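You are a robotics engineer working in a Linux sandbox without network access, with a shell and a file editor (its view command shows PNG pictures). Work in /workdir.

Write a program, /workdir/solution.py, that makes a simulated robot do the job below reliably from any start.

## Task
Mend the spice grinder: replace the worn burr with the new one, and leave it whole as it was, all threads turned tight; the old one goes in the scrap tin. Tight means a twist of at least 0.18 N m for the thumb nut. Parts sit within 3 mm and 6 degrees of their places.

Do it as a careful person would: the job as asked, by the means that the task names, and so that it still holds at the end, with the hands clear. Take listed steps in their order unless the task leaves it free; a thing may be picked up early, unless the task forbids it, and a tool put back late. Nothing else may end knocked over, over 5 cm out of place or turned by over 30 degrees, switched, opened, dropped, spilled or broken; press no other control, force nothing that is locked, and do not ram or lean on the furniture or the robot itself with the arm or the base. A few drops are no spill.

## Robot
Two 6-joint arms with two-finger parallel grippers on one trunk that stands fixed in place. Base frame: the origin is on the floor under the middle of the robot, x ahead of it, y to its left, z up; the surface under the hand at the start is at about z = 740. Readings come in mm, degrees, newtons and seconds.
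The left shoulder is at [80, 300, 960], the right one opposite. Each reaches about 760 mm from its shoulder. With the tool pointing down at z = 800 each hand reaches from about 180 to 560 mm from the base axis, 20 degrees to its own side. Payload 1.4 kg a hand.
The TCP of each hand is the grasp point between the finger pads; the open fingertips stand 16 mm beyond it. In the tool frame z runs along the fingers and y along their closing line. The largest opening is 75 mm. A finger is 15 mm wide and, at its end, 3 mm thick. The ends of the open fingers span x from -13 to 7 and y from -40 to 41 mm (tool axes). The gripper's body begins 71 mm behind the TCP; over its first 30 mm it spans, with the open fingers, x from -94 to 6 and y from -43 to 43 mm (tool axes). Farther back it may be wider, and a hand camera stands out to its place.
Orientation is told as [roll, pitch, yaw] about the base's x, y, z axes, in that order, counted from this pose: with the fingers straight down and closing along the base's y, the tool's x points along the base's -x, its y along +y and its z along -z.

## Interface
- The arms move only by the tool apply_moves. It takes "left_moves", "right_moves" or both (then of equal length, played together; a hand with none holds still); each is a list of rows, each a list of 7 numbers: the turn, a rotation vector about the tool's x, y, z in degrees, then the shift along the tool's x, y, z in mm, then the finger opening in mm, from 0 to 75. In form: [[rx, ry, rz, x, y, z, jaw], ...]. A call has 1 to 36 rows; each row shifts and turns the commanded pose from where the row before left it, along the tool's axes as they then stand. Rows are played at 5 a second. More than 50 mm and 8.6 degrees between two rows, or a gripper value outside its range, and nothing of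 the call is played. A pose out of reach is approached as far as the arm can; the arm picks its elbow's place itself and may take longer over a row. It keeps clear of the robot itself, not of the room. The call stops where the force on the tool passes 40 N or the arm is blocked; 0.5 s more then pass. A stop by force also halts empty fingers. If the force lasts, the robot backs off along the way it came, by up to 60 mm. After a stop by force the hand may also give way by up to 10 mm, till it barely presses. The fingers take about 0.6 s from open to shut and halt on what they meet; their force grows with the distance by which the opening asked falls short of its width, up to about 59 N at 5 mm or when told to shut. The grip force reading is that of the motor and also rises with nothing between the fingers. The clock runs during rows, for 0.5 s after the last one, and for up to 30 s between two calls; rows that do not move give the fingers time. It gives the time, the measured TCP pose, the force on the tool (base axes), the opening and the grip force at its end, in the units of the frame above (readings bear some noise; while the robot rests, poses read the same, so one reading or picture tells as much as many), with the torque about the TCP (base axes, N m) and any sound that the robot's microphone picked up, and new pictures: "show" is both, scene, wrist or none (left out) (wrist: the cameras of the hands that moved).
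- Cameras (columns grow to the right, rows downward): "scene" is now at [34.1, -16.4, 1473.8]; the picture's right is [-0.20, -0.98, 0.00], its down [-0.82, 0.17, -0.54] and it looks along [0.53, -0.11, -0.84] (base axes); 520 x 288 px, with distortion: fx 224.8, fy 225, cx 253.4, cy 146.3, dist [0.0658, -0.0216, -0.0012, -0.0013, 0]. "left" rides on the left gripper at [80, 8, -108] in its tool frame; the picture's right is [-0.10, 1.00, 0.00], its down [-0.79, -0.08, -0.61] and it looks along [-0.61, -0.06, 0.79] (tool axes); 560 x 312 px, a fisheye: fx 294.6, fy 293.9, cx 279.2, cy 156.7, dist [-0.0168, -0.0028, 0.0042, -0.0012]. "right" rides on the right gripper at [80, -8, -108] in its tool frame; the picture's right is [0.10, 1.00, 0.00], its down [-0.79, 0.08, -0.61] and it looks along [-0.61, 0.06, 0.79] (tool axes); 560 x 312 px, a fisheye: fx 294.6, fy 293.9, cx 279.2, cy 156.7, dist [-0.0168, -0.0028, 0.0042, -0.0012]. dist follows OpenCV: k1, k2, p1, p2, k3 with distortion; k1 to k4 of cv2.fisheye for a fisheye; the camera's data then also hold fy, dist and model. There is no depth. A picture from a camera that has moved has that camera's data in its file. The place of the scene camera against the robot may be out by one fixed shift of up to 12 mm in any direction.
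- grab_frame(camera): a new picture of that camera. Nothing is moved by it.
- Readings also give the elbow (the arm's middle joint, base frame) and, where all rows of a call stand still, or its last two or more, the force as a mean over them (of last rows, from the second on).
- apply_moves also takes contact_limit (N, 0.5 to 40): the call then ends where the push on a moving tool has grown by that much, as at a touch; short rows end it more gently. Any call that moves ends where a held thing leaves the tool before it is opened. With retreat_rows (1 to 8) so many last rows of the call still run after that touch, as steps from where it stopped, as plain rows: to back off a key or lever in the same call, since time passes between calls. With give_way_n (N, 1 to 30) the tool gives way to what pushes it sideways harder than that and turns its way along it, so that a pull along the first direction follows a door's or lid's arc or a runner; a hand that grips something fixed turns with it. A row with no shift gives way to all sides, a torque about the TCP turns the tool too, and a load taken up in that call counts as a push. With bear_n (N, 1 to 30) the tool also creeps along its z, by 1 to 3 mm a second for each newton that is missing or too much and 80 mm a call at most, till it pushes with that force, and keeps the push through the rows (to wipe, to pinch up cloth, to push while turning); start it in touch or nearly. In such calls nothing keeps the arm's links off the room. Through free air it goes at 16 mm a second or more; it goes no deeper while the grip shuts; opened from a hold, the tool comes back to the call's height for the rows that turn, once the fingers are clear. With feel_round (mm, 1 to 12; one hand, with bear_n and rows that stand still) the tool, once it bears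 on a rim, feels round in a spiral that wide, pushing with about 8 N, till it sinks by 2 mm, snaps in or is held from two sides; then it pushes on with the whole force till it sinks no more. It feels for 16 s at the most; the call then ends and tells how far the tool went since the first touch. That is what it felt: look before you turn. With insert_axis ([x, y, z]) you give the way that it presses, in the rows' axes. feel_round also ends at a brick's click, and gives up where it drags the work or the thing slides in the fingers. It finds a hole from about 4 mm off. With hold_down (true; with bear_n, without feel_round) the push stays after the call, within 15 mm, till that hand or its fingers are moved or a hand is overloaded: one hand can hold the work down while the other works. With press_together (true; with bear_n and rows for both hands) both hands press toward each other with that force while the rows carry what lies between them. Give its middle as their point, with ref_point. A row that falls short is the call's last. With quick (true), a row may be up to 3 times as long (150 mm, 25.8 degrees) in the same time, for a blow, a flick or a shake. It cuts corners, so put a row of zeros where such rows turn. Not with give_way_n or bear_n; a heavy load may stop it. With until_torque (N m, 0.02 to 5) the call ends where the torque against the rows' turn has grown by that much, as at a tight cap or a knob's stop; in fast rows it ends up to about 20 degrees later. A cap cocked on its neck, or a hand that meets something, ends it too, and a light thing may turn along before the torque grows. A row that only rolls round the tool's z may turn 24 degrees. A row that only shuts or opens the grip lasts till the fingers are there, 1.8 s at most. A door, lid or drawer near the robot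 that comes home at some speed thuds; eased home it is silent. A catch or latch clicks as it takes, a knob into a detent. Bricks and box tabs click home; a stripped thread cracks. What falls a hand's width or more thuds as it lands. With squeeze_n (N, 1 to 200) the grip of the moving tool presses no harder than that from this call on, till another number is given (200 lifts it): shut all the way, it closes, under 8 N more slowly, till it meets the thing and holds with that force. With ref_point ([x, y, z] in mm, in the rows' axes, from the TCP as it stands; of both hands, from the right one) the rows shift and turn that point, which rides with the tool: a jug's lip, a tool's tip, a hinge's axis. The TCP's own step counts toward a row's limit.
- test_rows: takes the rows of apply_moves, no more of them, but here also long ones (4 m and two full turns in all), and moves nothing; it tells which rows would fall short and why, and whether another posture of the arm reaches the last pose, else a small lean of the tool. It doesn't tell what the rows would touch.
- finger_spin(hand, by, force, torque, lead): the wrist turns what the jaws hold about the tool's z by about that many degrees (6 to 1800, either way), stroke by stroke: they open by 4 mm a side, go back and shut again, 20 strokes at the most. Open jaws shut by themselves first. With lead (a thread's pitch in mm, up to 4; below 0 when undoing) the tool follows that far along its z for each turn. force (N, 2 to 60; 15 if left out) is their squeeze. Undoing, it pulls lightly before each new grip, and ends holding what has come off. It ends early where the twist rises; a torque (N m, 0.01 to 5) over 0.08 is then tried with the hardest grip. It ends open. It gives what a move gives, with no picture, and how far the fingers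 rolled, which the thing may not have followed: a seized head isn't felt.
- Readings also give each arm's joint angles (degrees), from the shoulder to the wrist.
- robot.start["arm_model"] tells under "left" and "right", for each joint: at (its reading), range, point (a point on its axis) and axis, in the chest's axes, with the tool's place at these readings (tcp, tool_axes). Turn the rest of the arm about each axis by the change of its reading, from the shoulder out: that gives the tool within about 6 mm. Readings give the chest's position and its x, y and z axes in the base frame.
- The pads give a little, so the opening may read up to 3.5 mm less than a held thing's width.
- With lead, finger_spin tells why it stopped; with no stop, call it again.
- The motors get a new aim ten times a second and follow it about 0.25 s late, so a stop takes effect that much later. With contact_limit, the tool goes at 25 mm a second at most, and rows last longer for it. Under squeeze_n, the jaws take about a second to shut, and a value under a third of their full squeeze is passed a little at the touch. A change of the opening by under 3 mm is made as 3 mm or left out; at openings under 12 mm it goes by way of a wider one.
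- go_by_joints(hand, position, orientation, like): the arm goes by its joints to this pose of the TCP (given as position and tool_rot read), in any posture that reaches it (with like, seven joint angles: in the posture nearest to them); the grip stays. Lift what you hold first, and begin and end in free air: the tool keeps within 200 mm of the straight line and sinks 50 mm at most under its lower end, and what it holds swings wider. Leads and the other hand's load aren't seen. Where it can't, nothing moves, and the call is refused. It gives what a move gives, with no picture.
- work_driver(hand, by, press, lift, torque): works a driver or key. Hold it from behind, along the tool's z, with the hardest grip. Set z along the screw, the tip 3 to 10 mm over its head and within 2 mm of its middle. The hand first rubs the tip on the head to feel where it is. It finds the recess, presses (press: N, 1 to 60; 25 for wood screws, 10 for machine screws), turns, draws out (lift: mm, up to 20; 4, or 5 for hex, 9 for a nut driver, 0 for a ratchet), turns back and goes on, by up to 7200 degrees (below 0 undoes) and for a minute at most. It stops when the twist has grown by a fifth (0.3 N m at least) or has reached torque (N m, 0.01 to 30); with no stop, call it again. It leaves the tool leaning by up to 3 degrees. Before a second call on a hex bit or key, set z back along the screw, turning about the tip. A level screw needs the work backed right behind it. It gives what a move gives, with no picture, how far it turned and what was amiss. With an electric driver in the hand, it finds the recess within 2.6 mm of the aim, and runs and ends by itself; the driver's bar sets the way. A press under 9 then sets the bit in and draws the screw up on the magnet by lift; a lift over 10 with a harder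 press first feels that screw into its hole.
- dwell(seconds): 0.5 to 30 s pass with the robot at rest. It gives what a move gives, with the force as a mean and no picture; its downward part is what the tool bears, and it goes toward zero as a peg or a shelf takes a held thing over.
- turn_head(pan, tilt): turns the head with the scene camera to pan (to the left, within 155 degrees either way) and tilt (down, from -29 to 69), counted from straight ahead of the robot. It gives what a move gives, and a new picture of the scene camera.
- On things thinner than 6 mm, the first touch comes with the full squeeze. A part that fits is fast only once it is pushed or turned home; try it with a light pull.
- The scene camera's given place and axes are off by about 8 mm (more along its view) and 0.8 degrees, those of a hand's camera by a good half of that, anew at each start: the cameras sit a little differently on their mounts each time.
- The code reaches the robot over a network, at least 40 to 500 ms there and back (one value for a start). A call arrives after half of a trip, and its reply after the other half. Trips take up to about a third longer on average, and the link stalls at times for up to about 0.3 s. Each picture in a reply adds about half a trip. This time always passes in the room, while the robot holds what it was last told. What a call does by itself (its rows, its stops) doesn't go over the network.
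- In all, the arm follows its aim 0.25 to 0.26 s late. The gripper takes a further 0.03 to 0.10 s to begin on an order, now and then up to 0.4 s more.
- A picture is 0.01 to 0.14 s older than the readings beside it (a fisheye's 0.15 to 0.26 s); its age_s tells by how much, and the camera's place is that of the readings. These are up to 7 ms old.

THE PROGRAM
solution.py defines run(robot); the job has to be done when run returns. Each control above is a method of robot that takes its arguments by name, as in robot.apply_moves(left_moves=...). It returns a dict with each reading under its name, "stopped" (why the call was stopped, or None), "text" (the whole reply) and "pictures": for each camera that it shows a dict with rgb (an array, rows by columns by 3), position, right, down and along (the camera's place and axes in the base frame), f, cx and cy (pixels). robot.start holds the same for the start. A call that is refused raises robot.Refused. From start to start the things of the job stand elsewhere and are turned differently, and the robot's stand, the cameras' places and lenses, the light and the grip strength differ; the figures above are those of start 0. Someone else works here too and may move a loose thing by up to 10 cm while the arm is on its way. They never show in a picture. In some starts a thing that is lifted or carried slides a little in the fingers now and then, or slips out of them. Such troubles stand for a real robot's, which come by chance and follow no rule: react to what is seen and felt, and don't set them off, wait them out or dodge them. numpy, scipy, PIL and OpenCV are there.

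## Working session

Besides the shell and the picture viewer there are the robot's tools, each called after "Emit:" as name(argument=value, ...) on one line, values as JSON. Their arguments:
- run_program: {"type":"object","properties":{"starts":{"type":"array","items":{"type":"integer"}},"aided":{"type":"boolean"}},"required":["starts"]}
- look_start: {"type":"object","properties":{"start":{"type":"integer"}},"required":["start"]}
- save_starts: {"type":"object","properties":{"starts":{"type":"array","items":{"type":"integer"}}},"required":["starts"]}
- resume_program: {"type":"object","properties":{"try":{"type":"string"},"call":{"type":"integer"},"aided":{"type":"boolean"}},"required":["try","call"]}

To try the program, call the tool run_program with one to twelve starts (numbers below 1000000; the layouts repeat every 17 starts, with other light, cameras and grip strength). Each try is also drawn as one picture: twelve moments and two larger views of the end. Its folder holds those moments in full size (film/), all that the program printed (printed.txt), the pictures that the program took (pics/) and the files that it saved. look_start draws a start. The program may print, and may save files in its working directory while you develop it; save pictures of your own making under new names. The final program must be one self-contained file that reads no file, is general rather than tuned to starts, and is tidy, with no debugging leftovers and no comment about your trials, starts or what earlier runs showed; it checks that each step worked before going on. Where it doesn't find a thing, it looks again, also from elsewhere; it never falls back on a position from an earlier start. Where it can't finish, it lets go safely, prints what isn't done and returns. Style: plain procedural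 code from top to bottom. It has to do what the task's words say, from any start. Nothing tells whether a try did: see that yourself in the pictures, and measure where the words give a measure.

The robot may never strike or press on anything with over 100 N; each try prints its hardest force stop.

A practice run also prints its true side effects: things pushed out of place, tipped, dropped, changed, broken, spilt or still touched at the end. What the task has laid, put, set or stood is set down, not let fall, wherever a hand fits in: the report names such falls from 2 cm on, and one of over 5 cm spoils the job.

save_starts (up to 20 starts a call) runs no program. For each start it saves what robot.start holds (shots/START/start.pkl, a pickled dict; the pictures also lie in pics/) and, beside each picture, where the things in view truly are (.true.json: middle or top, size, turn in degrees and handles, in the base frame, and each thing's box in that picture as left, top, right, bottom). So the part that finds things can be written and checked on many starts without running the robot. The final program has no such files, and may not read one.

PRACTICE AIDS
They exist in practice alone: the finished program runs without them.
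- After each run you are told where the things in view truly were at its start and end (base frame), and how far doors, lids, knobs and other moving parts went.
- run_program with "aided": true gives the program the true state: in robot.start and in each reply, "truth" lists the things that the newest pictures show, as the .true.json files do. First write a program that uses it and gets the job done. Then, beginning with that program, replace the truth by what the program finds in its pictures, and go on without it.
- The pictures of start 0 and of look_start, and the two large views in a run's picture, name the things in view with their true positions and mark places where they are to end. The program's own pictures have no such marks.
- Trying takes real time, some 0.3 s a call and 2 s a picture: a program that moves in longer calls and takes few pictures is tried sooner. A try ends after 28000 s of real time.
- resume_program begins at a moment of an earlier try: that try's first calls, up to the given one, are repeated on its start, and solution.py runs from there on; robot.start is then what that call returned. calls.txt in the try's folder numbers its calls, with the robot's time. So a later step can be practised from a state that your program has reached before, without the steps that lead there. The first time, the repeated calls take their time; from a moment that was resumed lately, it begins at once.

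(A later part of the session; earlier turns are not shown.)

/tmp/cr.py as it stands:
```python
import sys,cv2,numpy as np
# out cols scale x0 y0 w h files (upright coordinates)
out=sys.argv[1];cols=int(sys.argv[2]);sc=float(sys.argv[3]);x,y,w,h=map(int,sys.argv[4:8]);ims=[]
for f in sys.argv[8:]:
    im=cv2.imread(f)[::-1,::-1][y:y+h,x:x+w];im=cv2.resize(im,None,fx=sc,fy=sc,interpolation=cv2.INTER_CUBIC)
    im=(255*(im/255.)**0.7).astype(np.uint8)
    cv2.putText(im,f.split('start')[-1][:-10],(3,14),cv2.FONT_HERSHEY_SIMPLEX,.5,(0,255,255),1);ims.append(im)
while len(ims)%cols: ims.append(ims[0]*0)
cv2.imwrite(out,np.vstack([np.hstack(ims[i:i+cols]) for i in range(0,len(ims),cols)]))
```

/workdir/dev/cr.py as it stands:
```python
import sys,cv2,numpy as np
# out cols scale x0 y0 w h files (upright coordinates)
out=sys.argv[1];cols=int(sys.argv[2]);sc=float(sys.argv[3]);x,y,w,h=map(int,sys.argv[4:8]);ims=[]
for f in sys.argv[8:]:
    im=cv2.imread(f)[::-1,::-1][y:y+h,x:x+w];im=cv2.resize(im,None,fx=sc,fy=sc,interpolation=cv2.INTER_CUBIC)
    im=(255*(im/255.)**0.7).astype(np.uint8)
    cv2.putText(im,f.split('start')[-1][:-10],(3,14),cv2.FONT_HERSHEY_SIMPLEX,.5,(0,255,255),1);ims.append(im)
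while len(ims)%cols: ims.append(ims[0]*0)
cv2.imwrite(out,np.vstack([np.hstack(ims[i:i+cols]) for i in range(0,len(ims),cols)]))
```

```bash
cd /workdir/runs; for s in 46 47; do awk '/===== 07/{p=1} /===== 08/{p=0} p' 018_start$s/log.txt | grep -v "try " | cut -c1-200 ; done
```

```text
===== 07 ring t 625.6 view 72 bias [ 0.08 -1.02  0.84  0.34  0.01 -0.17]
CHECKPOINT 07_ring call 277
  choose ring cost 0 pitch 45 side 0 0 22 lean 45
  travel 20 940 0 [333.85  77.82 800.95] 6 11 8
  part ring 73 0.47 [ 0.2  -2.66 -0.6  -2.3   1.3  -1.48]
  part ring 74 0.52 [-0.15 -1.02 -0.02  0.16  0.33 -0.29]
  settle 1 [-0.39 -0.38 -0.33]
  part ring 75 0.55 [-3.48  0.07  0.39  0.59  0.16 -0.26]
641.6 gripped w 44.9 30.2 F [0.78, -0.05, 2.44] T [-0.12, 0.08, 0.03]  base [380, -228, 828] y-85 t0 | ring [339, 78, 755] y-45 t0
  lift [-1.6  -3.8  -6.92 -1.11  0.96  0.09]
  lift [-1.31 -3.72 -3.92 -0.86  0.61 -0.15]
  grip 76 0.54 [-0.87 -0.6   0.74 -0.13  1.85  0.14] w 44.9
  travel 20 963 0 [ 380.55 -228.4   958.46] 9 11 2
  grip 77 0.65 [-0.32  0.08  0.3  -0.02  0.19  0.05] w 44.9
  grinder 77 0.75 [ 0.97 -0.77  0.45  0.   -0.05  0.01]
  hover [-2.15  2.61 13.35 -0.09  0.43  0.54]
  settle 1 [-0.7  -0.3  -0.73]
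  grip 78 0.62 [-0.25  0.25  0.33 -0.14 -0.08  0.17] w 44.9
  grinder 78 0.79 [ 1.42 -1.98  0.37 -0.17 -0.04 -0.02]
  hover [-0.81  0.71 -0.7   0.04 -0.04  0.11]
  sink 1 91.7 [ 1.06 -0.23 -1.28  0.06 -0.35 -0.07] [-0.55  1.02  1.13]
  sink 1 76.4 [ 0.18 -0.14 -2.58 -0.38 -0.06 -0.13] [-0.31 -0.72  1.09]
  sink 1 61.1 [ 0.53  0.34 -2.65  0.2  -0.1   0.15] [-0.78  1.19  1.09]
  sink 1 45.9 [ 0.19 -0.48 -1.87 -0.15 -0.1  -0.21] [-0.35 -0.21  1.49]
  sink 1 30.6 [-0.21 -0.85 -3.09 -0.03  0.25 -0.29] [-0.48  0.46  1.36]
  sink 1 15.3 [-1.91  1.22 -3.94  0.16  0.3   0.32] [-0.16 -0.3   1.41]
  sink 1 0.0 [-1.29 -0.71  3.63 -0.04 -0.27  0.16] [-12.25  -0.99  15.38]
  sink 2 0.0 [-0.79 -0.61  3.83  0.03 -0.25 -0.07] [-12.5   -0.93  16.34]
  grip 79 0.55 [-0.16  0.1  -0.03  0.16 -0.32 -0.11] w 44.9
  sink 3 0.0 [-0.92  0.74  4.09  0.07 -0.66  0.33] [-11.62  -2.03  15.75]
  sink 4 0.0 [-0.83  1.17  4.03 -0.   -0.38  0.03] [-12.67  -2.79  16.2 ]
  sink 5 0.0 [-1.24  1.64  3.83  0.06 -0.88  0.36] [-10.06  -2.13  13.71]
  sink 6 0.0 [-0.66 -0.54  3.61 -0.03 -0.8   0.09] [-14.16  -0.83  17.1 ]
  grip 80 0.56 [-0.45  0.05  0.32  0.25 -0.51 -0.21] w 44.9
  sink 7 0.0 [-0.46  0.34  3.81 -0.33 -1.29 -0.22] [-12.26  -1.61  15.77]
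  sink 8 0.0 [-0.31  0.01  3.71 -0.14 -1.24  0.29] [-9.86 -0.52 13.38]
  sink 9 0.0 [ 0.02 -0.03  3.57 -0.12 -1.02 -0.03] [-14.    -1.81  17.82]
  sink 10 0.0 [-0.64  2.11  3.4  -0.03 -1.62 -0.01] [-9.54 -2.85 13.43]
  grip 81 0.53 [-0.59  0.15  0.4   0.03 -0.53 -0.02] w 44.9
  sink 11 0.0 [ 0.59 -0.1   3.81  0.13 -1.92  0.33] [-11.14  -0.27  14.45]
  sink 12 0.0 [ 0.29  2.33  3.67 -0.37 -1.85  0.02] [-10.86  -2.79  14.47]
  sink 13 0.0 [ 0.64  0.44  3.42 -0.13 -1.99  0.04] [-9.01 -0.65 12.01]
  sink 14 0.0 [ 0.55 -0.17  3.47 -0.12 -1.26 -0.04] [-12.32  -1.08  15.61]
  grip 82 0.53 [-0.2   0.03  0.08  0.06 -0.54 -0.08] w 44.5
TROUBLE 719.2 ('the ring does not go down the shaft',)
  travel 20 978 0 [ 379.19 -229.56  958.28] 2 1 2
  grip 83 0.6 [ 0.55 -0.15 -0.66 -0.13 -0.32  0.14] w 44.5
  grinder 83 0.77 [ 1.11 -1.11  0.41 -0.04 -0.06 -0.03]
  hover [-1.53  0.17 12.34 -0.12 -0.5  -0.1 ]
  settle 2 [-0.37  0.26 -1.1 ]
  grip 84 0.59 [ 0.03  0.16 -0.09 -0.16 -0.04  0.14] w 44.5
  grinder 84 0.81 [ 0.64 -0.74  0.25  0.    0.04  0.05]
  hover [-0.32  0.16 -0.9   0.28  0.19  0.07]
  sink 1 91.7 [ 0.91  0.36 -1.53 -0.1  -0.02 -0.05] [-0.13 -0.71  1.16]
  sink 1 76.4 [ 0.02 -0.68 -3.43  0.09 -0.18 -0.11] [-0.36  0.24  0.93]
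  sink 1 61.1 [-0.26 -0.15 -2.92 -0.29  0.13 -0.09] [-0.03 -0.72  1.27]
  sink 1 45.9 [-0.27  0.86 -3.    0.35  0.2   0.24] [-0.45  1.17  1.25]
  sink 1 30.6 [-0.95 -0.09 -3.39 -0.13  0.07  0.05] [ 0.13 -0.29  1.5 ]
  sink 1 15.3 [-0.17 -0.46 -2.93 -0.04 -0.    0.02] [-0.25  0.85  1.3 ]
  sink 1 0.0 [-0.36  1.79  0.73  0.22 -0.14  0.33] [-5.69 -1.81  9.84]
747.9 down w 44.5 28.9 F [-5.69, -1.81, 9.84] T [-0.2, 0.12, 0.05]  base [380, -228, 828] y-85 t0 | ring [387, -228, 827] y-88 t0
  grinder 85 0.76 [ 0.15  1.15  0.72  0.04  0.27 -0.02]
  on shaft ring 0.6 [ 0.2  -0.36  0.32 -0.39  0.44 -0.16]
752.4 fitted w 58.5 0.0 F [0.24, -0.29, -3.46] T [-0.06, -0.1, -0.01]  base [380, -228, 828] y-85 t0 | new burr [387, -228, 824] y71 t0 | ring [387, -228, 827] y-88 t0 | hopper [343, -71, 777] y-59 t0
===== 07 ring t 656.5 view 78 bias [ 0.03 -1.57 -0.44  0.65 -0.07  0.15]
CHECKPOINT 07_ring call 328
  choose ring cost 0 pitch 45 side 0 0 22 lean 45
  travel 20 957 0 [362.39 -59.96 797.16] 7 5 9
  part ring 79 0.55 [-1.28  1.29 -0.48 -0.09  0.12 -0.07]
  part ring 80 0.67 [-0.39  0.05  0.03 -1.29  1.55  0.44]
  settle 2 [-0.55 -0.1   0.5 ]
  part ring 81 0.7 [-0.54 -0.04  0.27  0.32 -0.03  0.04]
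671.9 gripped w 44.7 36.6 F [-0.42, -0.2, 2.56] T [-0.02, 0.13, -0.01]  base [470, -119, 828] y-120 t0 | ring [368, -58, 755] y-106 t0
  lift [-2.13 -3.68 -5.69 -0.93  0.96 -0.05]
  lift [-3.02 -0.4  -1.32 -0.06  0.49  0.07]
  grip 82 0.67 [-0.01  0.23  0.54 -0.13  0.51  0.14] w 44.7
  travel 20 962 0 [ 486.78 -113.6   960.02] 9 5 2
  grip 83 0.74 [-0.32 -0.01  0.3  -0.   -0.01  0.04] w 44.7
  grinder 83 0.55 [-11.29  -8.24  -2.95  -0.84   0.82   0.17]
  hover [ 6.92  1.99 14.03 -0.39  0.57  0.01]
  settle 2 [ 0.68  0.04 -0.41]
  grip 84 0.73 [ 0.03 -0.1   0.02 -0.01  0.06  0.03] w 44.7
  grinder 84 0.7 [-13.39  -6.86  -0.25  -0.45   0.63   0.69]
  hover [ 3.39 -0.24 -3.17 -0.47  0.28 -0.32]
  settle 1 [0.73 0.44 0.5 ]
  grip 85 0.72 [-0.17  0.04  0.15 -0.01 -0.08  0.03] w 44.7
  grinder 85 0.67 [-13.53  -5.25  -0.62  -0.33   1.02   0.43]
  hover [-0.13 -0.67  0.89  0.1  -0.11 -0.08]
  sink 1 91.7 [ 0.65  1.74  4.29  0.41 -0.51  0.07] [ 0.38 -0.58  1.36]
  sink 2 91.7 [ 0.57  0.58 -1.83  0.14 -0.41 -0.05] [-0.17  0.86  1.25]
  sink 1 76.4 [-0.39  0.18 -2.92  0.03 -0.13 -0.05] [-0.16  0.57  0.83]
  sink 1 61.1 [-0.64  0.28 -3.51 -0.08  0.15  0.05] [-0.13  0.27  1.19]
  sink 1 45.9 [-0.7   0.22 -3.66 -0.12  0.24  0.05] [0.18 0.4  1.17]
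  sink 1 30.6 [-0.65  0.34 -3.78 -0.15  0.12 -0.02] [0.04 0.65 1.54]
  sink 1 15.3 [-0.1   0.44  9.7   0.08 -0.44 -0.02] [-6.51 -3.03 12.42]
  sink 2 15.3 [-0.24  0.32  9.36  0.03 -0.13 -0.05] [-7.1  -2.62 11.43]
  grip 86 0.61 [ 0.38  0.01 -0.57  0.01  1.19 -0.08] w 44.7
  sink 3 15.3 [-0.24 -0.39  9.39 -0.64  0.87  0.15] [-6.89 -2.65 12.67]
  sink 4 15.3 [-0.2  -0.39  9.4  -0.54  0.81 -0.18] [-6.35 -2.59 11.85]
  sink 5 15.3 [-5.56 -1.72 -2.67 -1.18  1.63 -0.06] [-1.32 -1.21  3.47]
  sink 1 0.0 [-4.76 -3.47  6.22 -0.48  0.83  0.09] [-10.7   -4.5   15.18]
  sink 2 0.0 [-5.83 -1.66  6.42 -0.38  0.77 -0.03] [-10.46  -6.25  14.1 ]
  grip 87 0.7 [-0.29 -0.08  0.21  0.02  0.99 -0.13] w 44.7
  sink 3 0.0 [-4.98 -1.96  6.09 -0.89  1.63  0.14] [-11.2   -5.61  14.35]
  sink 4 0.0 [-5.2  -1.61  6.29 -0.76  1.68  0.08] [-11.65  -5.75  14.77]
  sink 5 0.0 [-4.92 -1.95  5.99 -0.72  1.04  0.36] [-11.98  -6.3   17.44]
  sink 6 0.0 [-5.   -1.5   6.27 -0.84  1.86  0.38] [-12.38  -6.02  15.65]
  grip 88 0.71 [-0.04  0.01  0.11 -0.06  0.15 -0.06] w 44.7
  sink 7 0.0 [-4.8  -1.47  6.34 -0.83  1.82  0.06] [-11.73  -6.89  16.49]
  sink 8 0.0 [-4.42 -2.6   6.11 -0.58  1.59  0.41] [-10.95  -5.36  16.08]
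  sink 9 0.0 [-4.16 -1.63  6.8  -0.81  2.15  0.21] [-17.88  -8.75  13.2 ]
  sink 10 0.0 [-5.2  -1.47  5.99 -0.59  1.6   0.01] [-11.54  -6.47  16.64]
  grip 89 0.68 [-0.07 -0.04  0.08 -0.01  0.01 -0.1 ] w 44.7
  sink 11 0.0 [-4.58 -1.96  6.29 -0.78  1.52  0.44] [-15.19  -7.24  13.35]
  sink 12 0.0 [-4.92 -1.52  6.28 -1.    2.08  0.14] [-11.03  -6.27  14.52]
  sink 13 0.0 [-4.83 -1.48  6.12 -0.73  1.22  0.26] [-10.07  -5.48  15.33]
  sink 14 0.0 [-3.58 -3.82  6.19 -0.9   2.22  0.29] [-12.05  -4.61  15.36]
  grip 90 0.72 [ 0.08  0.03 -0.09 -0.05  0.03 -0.06] w 44.7
TROUBLE 773.2 ('the ring does not go down the shaft',)
TROUBLE 776.1 ('there is no clear way for the hand',)
  travel 20 979 0 [ 485.35 -114.13  959.52] 2 1 2
  grip 91 0.69 [ 0.46  0.05 -0.48 -0.15 -0.44  0.13] w 44.7
  grinder 91 0.52 [-4.13 -2.89 -4.2   0.07  0.46  0.05]
  hover [ 4.83  7.19 15.38  0.87 -0.29  0.08]
  settle 5 [-4.42 -4.01 -4.77]
  grip 92 0.72 [ 0.06 -0.   -0.07 -0.03  0.13  0.01] w 44.7
  grinder 92 0.72 [-12.18  -8.06  -0.42  -0.35   0.66   0.37]
  hover [ 2.92 -0.19 -8.53 -0.21  0.17 -0.37]
  settle 5 [-0.32  0.17  0.73]
  grip 93 0.71 [ 0.02 -0.04 -0.04 -0.01 -0.03  0.  ] w 44.7
  grinder 93 0.29 [ 0.64 -0.93  1.37 -0.03 -0.11 -0.15]
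TROUBLE 800.9 ('the grinder is not where it was', 'grinder')
  travel 20 985 0 [ 333.88 -358.22 1010.  ] 1 11 1
  travel 20 1010 0 [ 333.88 -241.78 1010.  ] 1 7 1
  travel 20 1008 0 [ 297.45 -151.62 1010.  ] 1 5 1
  recognise grinder 0.85 [ 470.21 -123.69  735.52] [0.02 0.01 1.  ] -119
  recognise grinder 0.34 [ 659.34 -130.3   737.99] [-0.07 -0.11  0.99] -85
  recognise grinder 0.83 [ 473.13 -120.32  737.19] [0.01 0.01 1.  ] -119
  travel 20 990 0 [ 415.09 -147.38  990.  ] 1 5 1
survey (25, 0, 60, 250) 0.82 [ 6.89  1.92 -0.08 -0.2   0.31 -0.2 ]
  travel 20 995 0 [ 460.63 -130.43  975.  ] 2 7 2
survey (15, 0, 20, 235) 0.81 [-1.87  0.79 -0.33 -0.22 -0.06  0.35]
  travel 20 980 0 [ 412.51 -148.43  940.  ] 2 13 3
survey (45, 0, 70, 200) 0.8 [ 0.26  2.45  0.82  0.02 -0.02  0.06]
  travel 20 850 0 [364.63 -97.29 850.  ] 1 7 1
survey (45, -35, 115, 110) 0.69 [-0.96  2.46  0.69  0.58  0.17 -0.17]
  travel 20 840 0 [349.73 -94.31 840.  ] 1 4 1
survey (25, -35, 130, 100) 0.76 [-0.55  0.1  -0.41  0.31  0.16 -0.07]
arm [   0.01   -0.65    1.06   -0.22   -1.17   -2.12    0.      0.      0.86  477.04 -121.03 -119.07] [1.88 1.1  1.84 1.51 0.95]
  travel 20 961 0 [ 469.51 -124.54  959.58] 7 8 2
  grip 102 0.72 [ 0.11  0.08 -0.1  -0.02 -0.   -0.02] w 44.7
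  grinder 102 0.83 [ 1.23 -0.53 -0.27 -0.03 -0.16  0.02]
  hover [-3.42 -0.69 11.33 -0.54  0.92 -0.34]
  settle 2 [ 0.31  0.31 -1.11]
  grip 103 0.73 [ 0.05  0.04 -0.06 -0.04  0.05 -0.02] w 44.7
  grinder 103 0.85 [ 1.93 -0.29  0.52  0.01 -0.24  0.02]
  hover [-0.24  0.22 -1.9  -0.08 -0.35 -0.17]
  sink 1 91.7 [ 1.85 -0.23 -1.28 -0.16 -0.5  -0.12] [-0.12  0.88  1.17]
  sink 1 76.4 [-0.53 -0.94 -3.    0.04 -0.3  -0.52] [-0.08  0.21  1.21]
  sink 1 61.1 [ 0.6  -0.84 -2.71 -0.47 -0.09 -0.07] [-0.39  0.53  0.87]
  sink 1 45.9 [-0.45 -0.65 -3.45 -0.09 -0.14 -0.4 ] [0.13 0.11 1.29]
  sink 1 30.6 [ 0.06 -0.89 -3.94 -0.37  0.18 -0.34] [0.   0.64 1.48]
  sink 1 15.3 [ 1.37 -0.38 -1.67 -0.33  0.08 -0.34] [-0.07  1.    1.35]
  sink 1 0.0 [-0.08  0.23  0.2  -0.16  0.04  0.1 ] [-1.89 -0.28  4.78]
862.9 down w 44.7 35.2 F [-1.89, -0.28, 4.78] T [-0.09, 0.26, -0.03]  base [470, -118, 828] y-120 t0 | ring [476, -122, 827] y-121 t0
  grinder 104 0.82 [ 0.47 -0.35  1.73 -0.19 -0.09 -0.03]
  on shaft ring 0.69 [ 0.3  -0.73  0.27 -0.04  0.42  0.18]
866.3 fitted w 58.5 0.1 F [-0.28, 0.07, -3.45] T [0.04, -0.05, 0.0]  base [470, -118, 828] y-120 t0 | new burr [476, -121, 824] y144 t0 | ring [476, -122, 827] y-121 t0 | hopper [376, -218, 777] y-131
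```

```bash
cd /workdir/runs; grep -n "base \[" 018_start47/log.txt | sed 's/.*\(^[0-9]*:[0-9.]* [a-z]*\).*base/\1 base/' | cut -c1-110 | awk 'NR%4==1 || NR>14' | head -40;  awk '/===== 05/{p=1} /===== 07/{p=0} p' 018_start47/log.txt | grep -v "try " | cut -c1-200
```

```text
128:171.5 undo base [488, -109, 828] y-121 t0 | nut [493, -112, 915] y18 t0
144:234.8 undo base [488, -109, 828] y-121 t0 | nut [493, -112, 916] y-140 t0
160:293.1 undo base [488, -109, 828] y-121 t0 | nut [493, -112, 918] y58 t0
176:351.1 undo base [488, -109, 828] y-121 t0 | nut [493, -112, 919] y-104 t0
184:378.9 undo base [488, -109, 828] y-121 t0 | nut [493, -112, 920] y174 t0
190:396.5 undo base [488, -109, 828] y-121 t0 | nut [493, -112, 921] y-45 t1
198:416.3 down base [488, -109, 828] y-121 t0 | nut [366, 102, 749] y-84 t0
207:435.9 gripped base [488, -109, 828] y-121 t0 | crank [475, -142, 909] y-120 t3
215:450.9 down base [488, -109, 828] y-121 t0 | crank [391, 2, 760] y-43 t3
224:467.7 gripped base [488, -109, 828] y-121 t0 | hopper [493, -112, 855] y-121 t0
237:488.7 down base [488, -109, 828] y-121 t0 | hopper [376, -219, 777] y-130 t0
246:505.8 gripped base [488, -109, 828] y-121 t0 | ring [493, -112, 827] y-121 t0
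257:527.1 down base [488, -109, 828] y-121 t0 | ring [368, -58, 755] y-106 t1
266:544.5 gripped base [488, -109, 828] y-121 t0 | worn burr [493, -113, 824] y-119 t0
281:574.1 down base [488, -109, 828] y-121 t0
301:607.3 gripped base [488, -109, 828] y-121 t0 | new burr [514, -342, 762] y115 t0
325:648.5 down base [488, -109, 828] y-121 t0 | new burr [493, -113, 824] y144 t1
328:656.5 fitted base [485, -111, 828] y-120 t0 | new burr [490, -115, 824] y144 t0 | ring [368, -58, 755] y-1
337:671.9 gripped base [470, -119, 828] y-120 t0 | ring [368, -58, 755] y-106 t0
453:862.9 down base [470, -118, 828] y-120 t0 | ring [476, -122, 827] y-121 t0
456:866.3 fitted base [470, -118, 828] y-120 t0 | new burr [476, -121, 824] y144 t0 | ring [476, -122, 827] y-
465:886.4 gripped base [470, -118, 828] y-120 t0 | hopper [376, -218, 777] y-131 t0
486:917.8 down base [470, -118, 828] y-120 t0 | hopper [476, -121, 855] y-121 t0
489:921.2 fitted base [470, -118, 828] y-120 t0 | new burr [476, -121, 824] y144 t0 | ring [476, -122, 827] y-
498:937.5 gripped base [470, -118, 828] y-120 t0 | crank [393, 1, 758] y-43 t0
524:973.8 down base [470, -118, 828] y-120 t0 | crank [458, -151, 910] y-120 t1
527:977.8 fitted base [470, -118, 828] y-120 t0 | new burr [476, -121, 824] y144 t0 | ring [476, -122, 827] y-
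536:995.4 gripped base [470, -118, 828] y-120 t0 | nut [366, 102, 749] y-84 t0
551:1017.3 down base [470, -118, 828] y-120 t0 | nut [475, -121, 920] y-114 t0
554:1024.9 fitted base [470, -118, 828] y-120 t0 | new burr [476, -121, 824] y144 t0 | ring [476, -122, 827] y
561:1042.8 screw base [470, -118, 828] y-120 t0 | nut [475, -121, 920] y83 t0
562:1045.8 screw base [470, -118, 828] y-120 t0 | nut [475, -121, 920] y23 t0
566:1061.1 screw base [470, -118, 828] y-120 t0 | nut [475, -121, 920] y-66 t0
567:1064.1 screw base [470, -118, 828] y-120 t0 | nut [475, -121, 919] y-126 t0
571:1076.9 screw base [470, -118, 828] y-120 t0 | nut [475, -121, 919] y144 t0
572:1079.9 screw base [470, -118, 828] y-120 t0 | nut [475, -121, 919] y83 t0
576:1094.2 screw base [470, -118, 828] y-120 t0 | nut [475, -121, 919] y-6 t0
577:1097.2 screw base [470, -118, 828] y-120 t0 | nut [475, -121, 919] y-66 t0
581:1111.5 screw base [470, -118, 828] y-120 t0 | nut [475, -121, 918] y-156 t0
582:1114.5 screw base [470, -118, 828] y-120 t0 | nut [475, -121, 918] y144 t0
===== 05 worn burr t 530.5 view 64 bias [-0.01 -0.11  0.33 -0.38  0.02 -0.04]
CHECKPOINT 05_worn_burr call 254
  choose worn burr cost 7 pitch 45 side 0 1 12 lean 45
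  travel 20 956 0 [ 487.3  -113.13  862.79] 9 5 6
  grinder 65 0.78 [ 0.88 -0.41  0.98  0.06  0.13 -0.12]
  grinder 66 0.75 [ 0.49 -1.03  0.9  -0.09  0.15 -0.11]
  settle 2 [ 0.43 -0.39  1.02]
544.5 gripped w 31.7 31.8 F [-1.5, -0.27, 2.52] T [-0.01, 0.08, -0.06]  base [488, -109, 828] y-121 t0 | worn burr [493, -113, 824] y-119 t0
  lift [ 0.9  -0.61 -2.39 -0.19  0.39 -0.14]
  lift [-0.32  1.75 -3.3   0.04  0.16 -0.  ]
  lift [ 1.03 -0.92  1.5   0.19 -0.   -0.03]
  lift [-1.46 -0.33 -2.24 -0.46  0.49  0.25]
  lift [ 0.26 -2.32  0.14 -0.21  0.06 -0.28]
  grip 67 0.82 [-0.73  0.11 -0.62 -0.   -0.16 -0.02] w 31.7
  travel 20 960 0 [474.82 119.29 820.  ] 2 6 13
  part tin 68 0.81 [ 2.59 -0.33  0.74  0.52  0.32 -0.17]
  tin 54 8 drop 0.5 [544.19 186.53 768.59] elbow 43.59604700413456
  travel 20 813 0 [544.19 186.53 813.59] 1 4 1
  grip 69 0.79 [-0.02 -0.04  0.09  0.01 -0.09 -0.03] w 31.7
  part tin 69 0.65 [-1.1  -2.62  4.29  0.57 -0.15  0.61]
  tin 54 0 drop 0.5 [548.73 189.58 768.65] elbow 38.66480989391569
  settle 3 [ 0.13 -0.97 -3.27]
574.1 down w 31.7 31.9 F [-6.91, -6.48, 4.61] T [-0.11, 0.11, -0.07]  base [488, -109, 828] y-121 t0
  travel 20 807 0 [504.22 145.   820.  ] 2 6 1
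  part tin 70 0.75 [-0.61  2.14  1.11  0.54  0.11 -0.41]
  recognise worn burr 0.73 [562.67 203.21 746.64] [-0.03 -0.03  1.  ] 0
===== 06 new burr t 581.2 view 70 bias [-0.01 -1.3  -0.12 -1.19  0.22 -0.01]
CHECKPOINT 06_new_burr call 284
  choose new burr cost 0 pitch 45 side 0 0 22 lean 45
  travel 20 956 0 [ 509.31 -340.93  796.28] 16 13 9
  part new burr 71 0.66 [-0.29 -1.66  1.86  0.23 -0.22  0.39]
  part new burr 72 0.75 [-0.09  0.25 -0.09  0.2  -0.25  0.05]
  settle 5 [ 0.09 -0.12 -0.62]
  part new burr 73 0.75 [ 0.09  0.32  0.25  0.22  0.2  -0.24]
607.3 gripped w 31.9 35.0 F [0.28, 0.9, 1.47] T [0.03, 0.03, -0.02]  base [488, -109, 828] y-121 t0 | new burr [514, -342, 762] y115 t0
  lift [ 2.38 -0.33 -0.47  0.   -0.29  0.11]
  lift [ 0.17 -0.63 -0.98  0.2   0.2  -0.35]
  grip 74 0.7 [ 0.91  0.16  0.11  0.06 -0.11 -0.03] w 31.9
  travel 20 964 0 [ 487.94 -113.03  952.86] 9 8 2
  grip 75 0.68 [ 0.32  0.01 -0.31  0.02 -0.05 -0.01] w 31.9
  grinder 75 0.72 [ 0.41  0.33  0.61  0.09 -0.01 -0.05]
  hover [-4.75  2.07 16.14  0.08 -0.24  0.21]
  settle 2 [-0.57  0.31 -1.1 ]
  grip 76 0.65 [ 0.05 -0.03 -0.11  0.01  0.08 -0.  ] w 31.9
  grinder 76 0.83 [ 0.76 -0.5   0.75  0.09  0.07  0.04]
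  hover [-1.26  1.07 -1.2   0.65  0.58  0.76]
  settle 5 [-0.64 -0.12  0.26]
  grip 77 0.66 [ 0.04 -0.01 -0.14  0.02  0.   -0.02] w 31.9
  grinder 77 0.83 [ 1.25 -1.33  0.82  0.05  0.03 -0.08]
  hover [-1.12  0.51  0.25  0.36  0.9   0.61]
  sink 1 92.1 [ 1.28  1.78 -1.08  0.35 -0.28 -0.01] [-0.28 -0.62  3.35]
  sink 1 77.3 [ 2.13 -0.34 12.36  0.63 -1.03 -0.21] [-4.79 -1.   11.84]
  sink 2 77.3 [-0.84  2.12 -5.5   0.    0.23  0.24] [-1.33 -0.77  6.22]
  sink 1 62.4 [ 0.61 -0.53 -1.67 -0.02 -0.1  -0.  ] [-0.59  1.12  2.81]
  sink 1 47.6 [-0.44  2.23 -3.25  0.11 -0.04 -0.06] [ 0.34 -0.18  2.69]
  sink 1 32.7 [ 0.14  0.07 -3.6   0.18 -0.03  0.31] [-0.41  1.49  2.43]
  sink 1 17.9 [-0.36  1.43 -2.6   0.07  0.05 -0.16] [ 0.17 -0.24  2.57]
  sink 1 3.0 [-0.17  0.25 -2.74  0.14  0.07  0.11] [-1.1   1.19  2.89]
648.5 down w 31.9 34.9 F [-1.1, 1.19, 2.89] T [-0.03, 0.07, -0.04]  base [488, -109, 828] y-121 t0 | new burr [493, -113, 824] y144 t1
  grinder 78 0.74 [-1.71 -2.69  3.91 -0.03 -0.03 -0.02]
  on shaft new burr 0.65 [ 0.23 -0.5   0.05  0.28  0.2   0.01]
656.5 fitted w 41.1 0.1 F [6.76, 3.81, -14.22] T [0.08, -0.08, -0.07]  base [485, -111, 828] y-120 t0 | new burr [490, -115, 824] y144 t0 | ring [368, -58, 755] y-106 t0 | hopper [376, -218, 777] y-13
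```

```bash
cd /workdir/runs; python3 ../dev/cr.py /tmp/a.png 3 2 140 60 280 230 018_start46/v078_right.png 018_start46/v079_right.png 018_start46/v081_right.png 018_start39/v117_right.png 018_start39/v118_right.png 018_start39/v119_right.png 018_start47/v085_right.png 018_start47/v086_right.png 018_start47/v087_right.png
```

```text
(no output)
```

View /tmp/a.png

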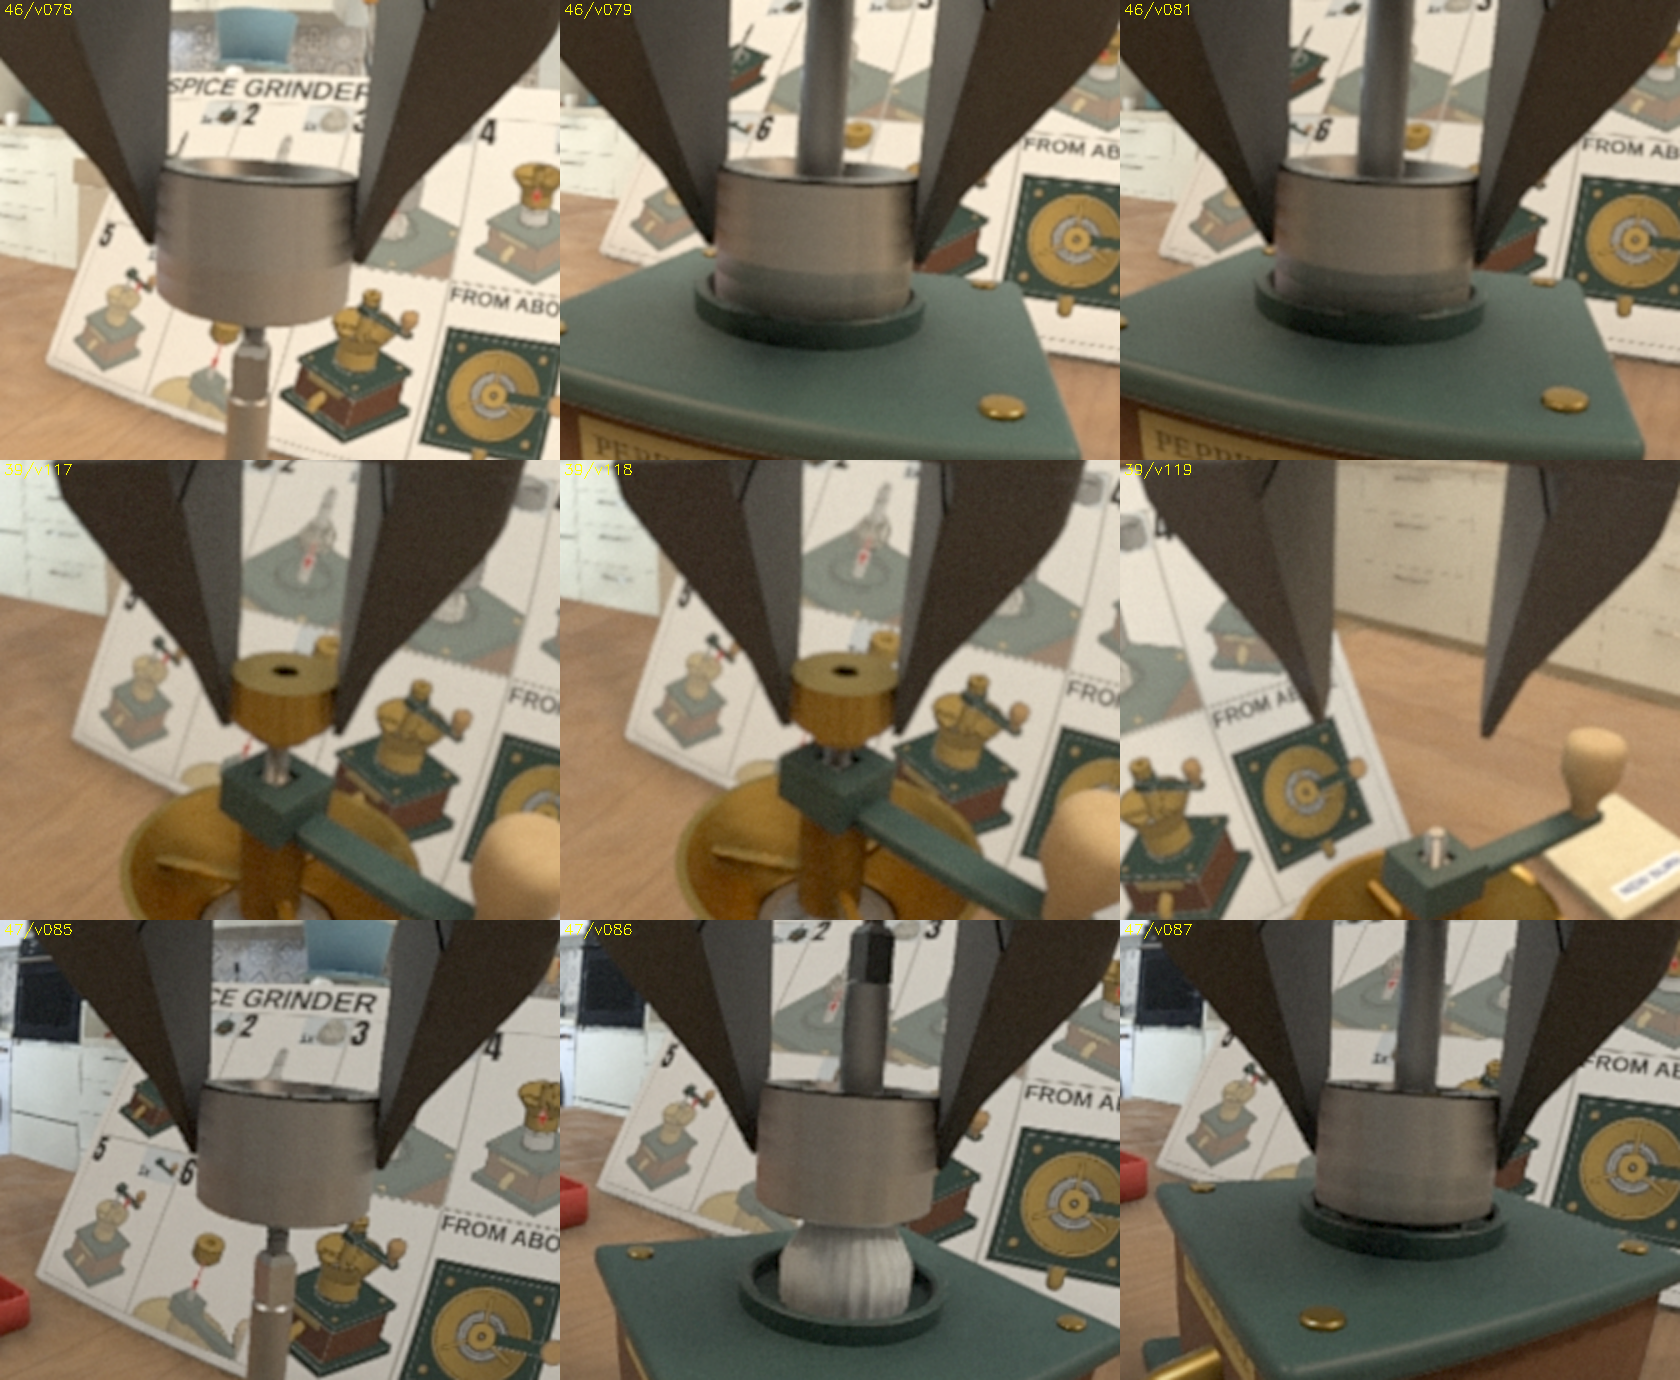

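```bash
cd /workdir/runs; echo "nut sinks"; for r in 017_start* 018_start*; do awk -v r=$r '/===== 10/{p=1} /===== 11/{p=0} p&&/sink/{s=s" | "$2" "$0; sub(/.*\[/,"",a)} p&&/sink/{match($0,/\[[^]]*\]/); l=l" "substr($0,RSTART,19)} p&&/ down w/{match($0,/nut \[[^]]*\]/); print r,l,substr($0,RSTART,RLENGTH); l=""} p&&/ fitted w/{match($0,/nut \[[^]]*\]/); print "        fitted",substr($0,RSTART,RLENGTH), last} /on shaft nut/{last=$0}' $r/log.txt; done | cut -c1-210; echo burr; for r in 017_start* 018_start*; do awk -v r=$r '/===== 06/{p=1} /===== 07/{p=0} p&&/ fitted w/{print r,$4,$6,$7,$8,$9}' $r/log.txt; done
```

```text
nut sinks
017_start19  [ 0.29 -0.55  0.14  nut [541, -264, 920]
        fitted nut [541, -264, 920]   on shaft nut 0.74 [-0.52 -0.29  5.47 -0.19 -0.35 -0.02]
017_start19  [-0.47 -0.69  0.43  nut [541, -264, 920]
        fitted nut [541, -264, 920]   on shaft nut 0.69 [-0.39 -0.34  5.43 -0.09 -0.31 -0.09]
017_start22  [ 0.13 -0.24 -0.01  nut [477, -167, 920]
        fitted nut [477, -167, 920]   on shaft nut 0.73 [-0.58 -0.6   5.91  0.36 -0.45 -0.09]
017_start24  [ 1.66  2.06  4.48  [ 0.28  2.14  4.58  [ 0.29 -0.47  0.08  nut [517, -196, 920]
        fitted nut [517, -196, 920]   on shaft nut 0.72 [-0.32 -0.33  5.63  0.33 -0.36 -0.12]
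017_start26  [ 3.33  3.32  4.64  [-0.12 -0.34  0.3   nut [484, -157, 920]
        fitted nut [484, -157, 920]   on shaft nut 0.77 [-0.47 -0.38  5.29  0.46 -0.6  -0.1 ]
017_start28  [ 0.79 -0.53 -0.01  nut [456, -162, 920]
        fitted nut [456, -162, 920]   on shaft nut 0.63 [-0.2  -0.35  5.82  0.26 -0.2  -0.  ]
017_start30  [ 1.12 -0.27  0.12  nut [489, -115, 920]
        fitted nut [489, -115, 920]   on shaft nut 0.64 [-1.79 -0.92  8.32  0.36 -1.98 -0.37]
017_start32  [ 0.29 -0.23  0.35  nut [528, -272, 920]
        fitted nut [528, -272, 920]   on shaft nut 0.72 [-0.13 -0.24  5.5   0.   -0.09 -0.17]
017_start33  [ 0.15  0.54  0.12  nut [483, -193, 920]
        fitted nut [483, -193, 920]   on shaft nut 0.84 [-0.09  0.01  5.21 -0.33  0.09 -0.02]
018_start35  [ 0.92  0.32  1.04  nut [473, -157, 922]
        fitted nut [473, -157, 920]   on shaft nut 0.68 [-0.09 -0.13  5.68 -0.15 -0.04 -0.01]
018_start38  [-0.   -0.96  0.17  nut [496, -269, 920]
        fitted nut [496, -269, 920]   on shaft nut 0.73 [-0.43 -0.28  5.61  0.22 -0.76 -0.18]
018_start39  [ 1.26  0.42  1.84  nut [478, -167, 923]
018_start40  [ 0.74  0.6   3.05  [ 0.61  1.18  0.11  nut [460, -232, 921]
        fitted nut [460, -233, 920]   on shaft nut 0.81 [-0.35 -0.06  5.49  0.05 -0.31 -0.04]
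018_start41  [ 0.67 -0.7  -0.08  nut [519, -196, 920]
        fitted nut [519, -196, 920]   on shaft nut 0.73 [-0.06 -0.31  5.75  0.29  0.09 -0.02]
018_start42  [ 0.28 -0.24  3.19  [ 0.43 -0.44  0.32  nut [483, -209, 920]
        fitted nut [483, -210, 920]   on shaft nut 0.82 [-0.04 -0.18  5.58  0.13 -0.03 -0.05]
018_start44  [  0.24  -0.91   0. nut [438, -210, 920]
        fitted nut [438, -210, 920]   on shaft nut 0.78 [-0.08 -0.24  5.87  0.05 -0.31 -0.07]
018_start45  [ 0.11  0.56  0.    nut [456, -162, 920]
        fitted nut [456, -162, 920]   on shaft nut 0.69 [-0.3  -0.27  5.35  0.29 -0.54  0.21]
018_start46  [ 0.6   0.06 -0.04  nut [386, -228, 920]
        fitted nut [386, -228, 920]   on shaft nut 0.7 [-0.12 -0.22  5.53  0.24 -0.15 -0.1 ]
018_start47  [-0.11 -0.91  0.36  nut [475, -121, 920]
        fitted nut [475, -121, 920]   on shaft nut 0.65 [-0.32 -0.5   5.64  0.52 -0.5  -0.21]
018_start50  [ 0.66  1.   -0.43  nut [483, -193, 920]
        fitted nut [483, -193, 920]   on shaft nut 0.75 [-0.37 -0.18  5.23 -0.26 -0.61  0.1 ]
burr
017_start19 45.8 F [-0.87, -0.5, -2.28]
017_start22 46.0 F [-0.07, 0.31, -2.65]
017_start24 45.8 F [0.65, -0.44, -3.18]
017_start26 45.6 F [-0.51, 0.53, -3.58]
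017_start28 45.8 F [-0.32, 0.62, -3.43]
017_start30 45.9 F [0.05, 0.12, -3.67]
017_start32 46.1 F [-0.17, -0.16, -2.6]
017_start33 46.0 F [-0.13, -0.04, -2.52]
018_start35 46.5 F [-0.65, 0.09, -2.73]
018_start38 46.1 F [0.55, -0.21, -2.53]
018_start39 45.7 F [1.26, 1.0, -4.4]
018_start40 45.6 F [0.1, 0.11, -3.83]
018_start41 45.8 F [-0.49, 0.5, -2.58]
018_start42 45.9 F [-0.38, 0.5, -3.26]
018_start44 45.9 F [-0.22, 0.04, -3.38]
018_start45 45.8 F [-0.06, 0.77, -3.04]
018_start46 45.9 F [0.28, -0.73, -3.48]
018_start47 41.1 F [6.76, 3.81, -14.22]
018_start50 46.0 F [0.27, 0.31, -3.11]
```

```bash
cd /workdir/runs; python3 - <<'EOF'
import re,glob,numpy as np
out=[]
for f in sorted(glob.glob('01[78]_start*/log.txt')):
    step=''
    for l in open(f):
        if l.startswith('====='): step=l.split()[1]
        m=re.match(r'  grinder (\d+) ([\d.]+) \[(.*)\]',l)
        if m:
            g=np.array(m[3].split(),float);out.append((np.hypot(*g[:2]),f[:11],step,m[1],float(m[2]),g))
d=np.array([o[0] for o in out]);print(len(d),np.percentile(d,[50,90,99]))
for o in sorted(out,key=lambda o:-o[0])[:40]: print('%.1f'%o[0],*o[1:])
print(sorted((o[4],o[1],o[2],o[3]) for o in out)[:20])
EOF
```

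```text
1348 [1.28522325 2.5325478  4.76370815]
15.0 018_start47 07 84 0.7 [-13.39  -6.86  -0.25  -0.45   0.63   0.69]
14.6 018_start47 07 92 0.72 [-12.18  -8.06  -0.42  -0.35   0.66   0.37]
14.5 018_start47 07 85 0.67 [-13.53  -5.25  -0.62  -0.33   1.02   0.43]
14.0 018_start47 07 83 0.55 [-11.29  -8.24  -2.95  -0.84   0.82   0.17]
5.5 017_start30 09 110 0.67 [-3.57 -4.24  1.53 -0.02  0.11 -0.09]
5.5 018_start35 11 136 0.7 [-3.47 -4.28 -0.45 -0.29  0.22 -0.02]
5.3 017_start30 09 111 0.6 [-3.07 -4.26  1.34 -0.16  0.06 -0.13]
5.0 018_start47 07 91 0.52 [-4.13 -2.89 -4.2   0.07  0.46  0.05]
5.0 017_start30 08 102 0.75 [-1.11 -4.89 -1.03 -0.57  0.2  -0.13]
5.0 017_start30 06 87 0.67 [-3.73 -3.35  2.05 -0.19  0.26 -0.43]
4.9 017_start30 08 101 0.75 [-1.63 -4.67 -1.11 -0.51  0.28 -0.07]
4.9 017_start30 09 109 0.66 [-3.01 -3.9   1.69  0.01 -0.14 -0.06]
4.9 017_start30 09 108 0.66 [-2.51 -4.17  1.43 -0.08 -0.39  0.12]
4.8 018_start35 09 109 0.64 [-2.7  -3.95  0.24 -0.19  0.   -0.14]
4.7 017_start30 07 95 0.72 [-3.   -3.67  1.89 -0.17  0.08 -0.33]
4.7 017_start30 10 118 0.74 [-3.95 -2.57 -0.06 -0.25  0.18  0.02]
4.6 018_start35 09 110 0.62 [-2.31 -4.03  1.21 -0.11  0.08 -0.08]
4.6 018_start35 10 122 0.73 [-3.53 -2.96  0.5  -0.08 -0.    0.02]
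4.5 018_start35 09 103 0.57 [-3.15 -3.27  0.34 -0.1   0.19 -0.01]
4.5 018_start35 09 108 0.62 [-3.87 -2.21 -0.05 -0.21  0.23 -0.24]
4.4 018_start35 10 124 0.74 [-3.69 -2.46  0.43 -0.04  0.02  0.03]
4.4 018_start35 10 127 0.73 [-3.31 -2.9   0.66 -0.08  0.    0.01]
4.4 017_start22 11 128 0.75 [-3.49 -2.65 -0.52 -0.14  0.46 -0.21]
4.4 018_start35 10 125 0.73 [-3.35 -2.82  0.38 -0.09 -0.01  0.02]
4.4 018_start35 10 118 0.71 [-3.53 -2.58  1.15 -0.12  0.22  0.31]
4.4 018_start35 10 135 0.76 [-3.43 -2.71  0.4   0.   -0.04 -0.01]
4.4 018_start35 10 133 0.8 [-3.53 -2.55  0.48 -0.03  0.03  0.02]
4.4 017_start22 09 104 0.51 [ 3.2  -2.95 -1.6  -0.44 -0.3  -0.01]
4.3 018_start35 10 132 0.76 [-3.46 -2.63  0.43  0.01 -0.04  0.  ]
4.3 018_start35 10 120 0.78 [-3.13 -3.    0.48 -0.08  0.03 -0.01]
4.3 018_start35 10 131 0.75 [-3.37 -2.66  0.46  0.02 -0.04  0.03]
4.3 018_start35 10 130 0.75 [-3.08 -2.98  0.56  0.03 -0.1   0.02]
4.2 018_start35 10 128 0.74 [-3.37 -2.5   0.49  0.    0.03  0.03]
4.2 018_start35 10 119 0.82 [-4.06 -0.93  1.45  0.04  0.21  0.01]
4.2 018_start35 10 134 0.79 [-3.42 -2.37  0.37  0.02 -0.03  0.02]
4.1 018_start35 09 107 0.62 [-3.54 -2.07 -0.07 -0.14  0.12 -0.38]
4.1 018_start35 10 123 0.73 [-3.11 -2.67  0.45 -0.06 -0.01  0.01]
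4.1 018_start35 10 126 0.73 [-3.03 -2.69  0.58 -0.06 -0.09  0.05]
4.0 018_start35 09 105 0.64 [-3.48 -2.06  1.42 -0.12  0.19 -0.06]
4.0 018_start35 10 129 0.77 [-3.02 -2.65  0.42 -0.01 -0.1   0.06]
[(0.18, '017_start30', '10', '137'), (0.29, '018_start47', '07', '93'), (0.35, '017_start22', '08', '91'), (0.51, '017_start22', '09', '104'), (0.52, '018_start47', '07', '91'), (0.53, '017_start19', '10', '119'), (0.54, '017_start19', '01', '44'), (0.54, '017_start19', '10', '118'), (0.54, '018_start39', '09', '103'), (0.54, '018_start39', '09', '104'), (0.54, '018_start39', '09', '105'), (0.54, '018_start39', '09', '110'), (0.54, '018_start47', '09', '117'), (0.55, '018_start47', '07', '83'), (0.56, '018_start38', '09', '99'), (0.56, '018_start41', '09', '102'), (0.56, '018_start47', '09', '119'), (0.57, '017_start19', '10', '151'), (0.57, '017_start19', '10', '162'), (0.57, '017_start32', '10', '134')]
```

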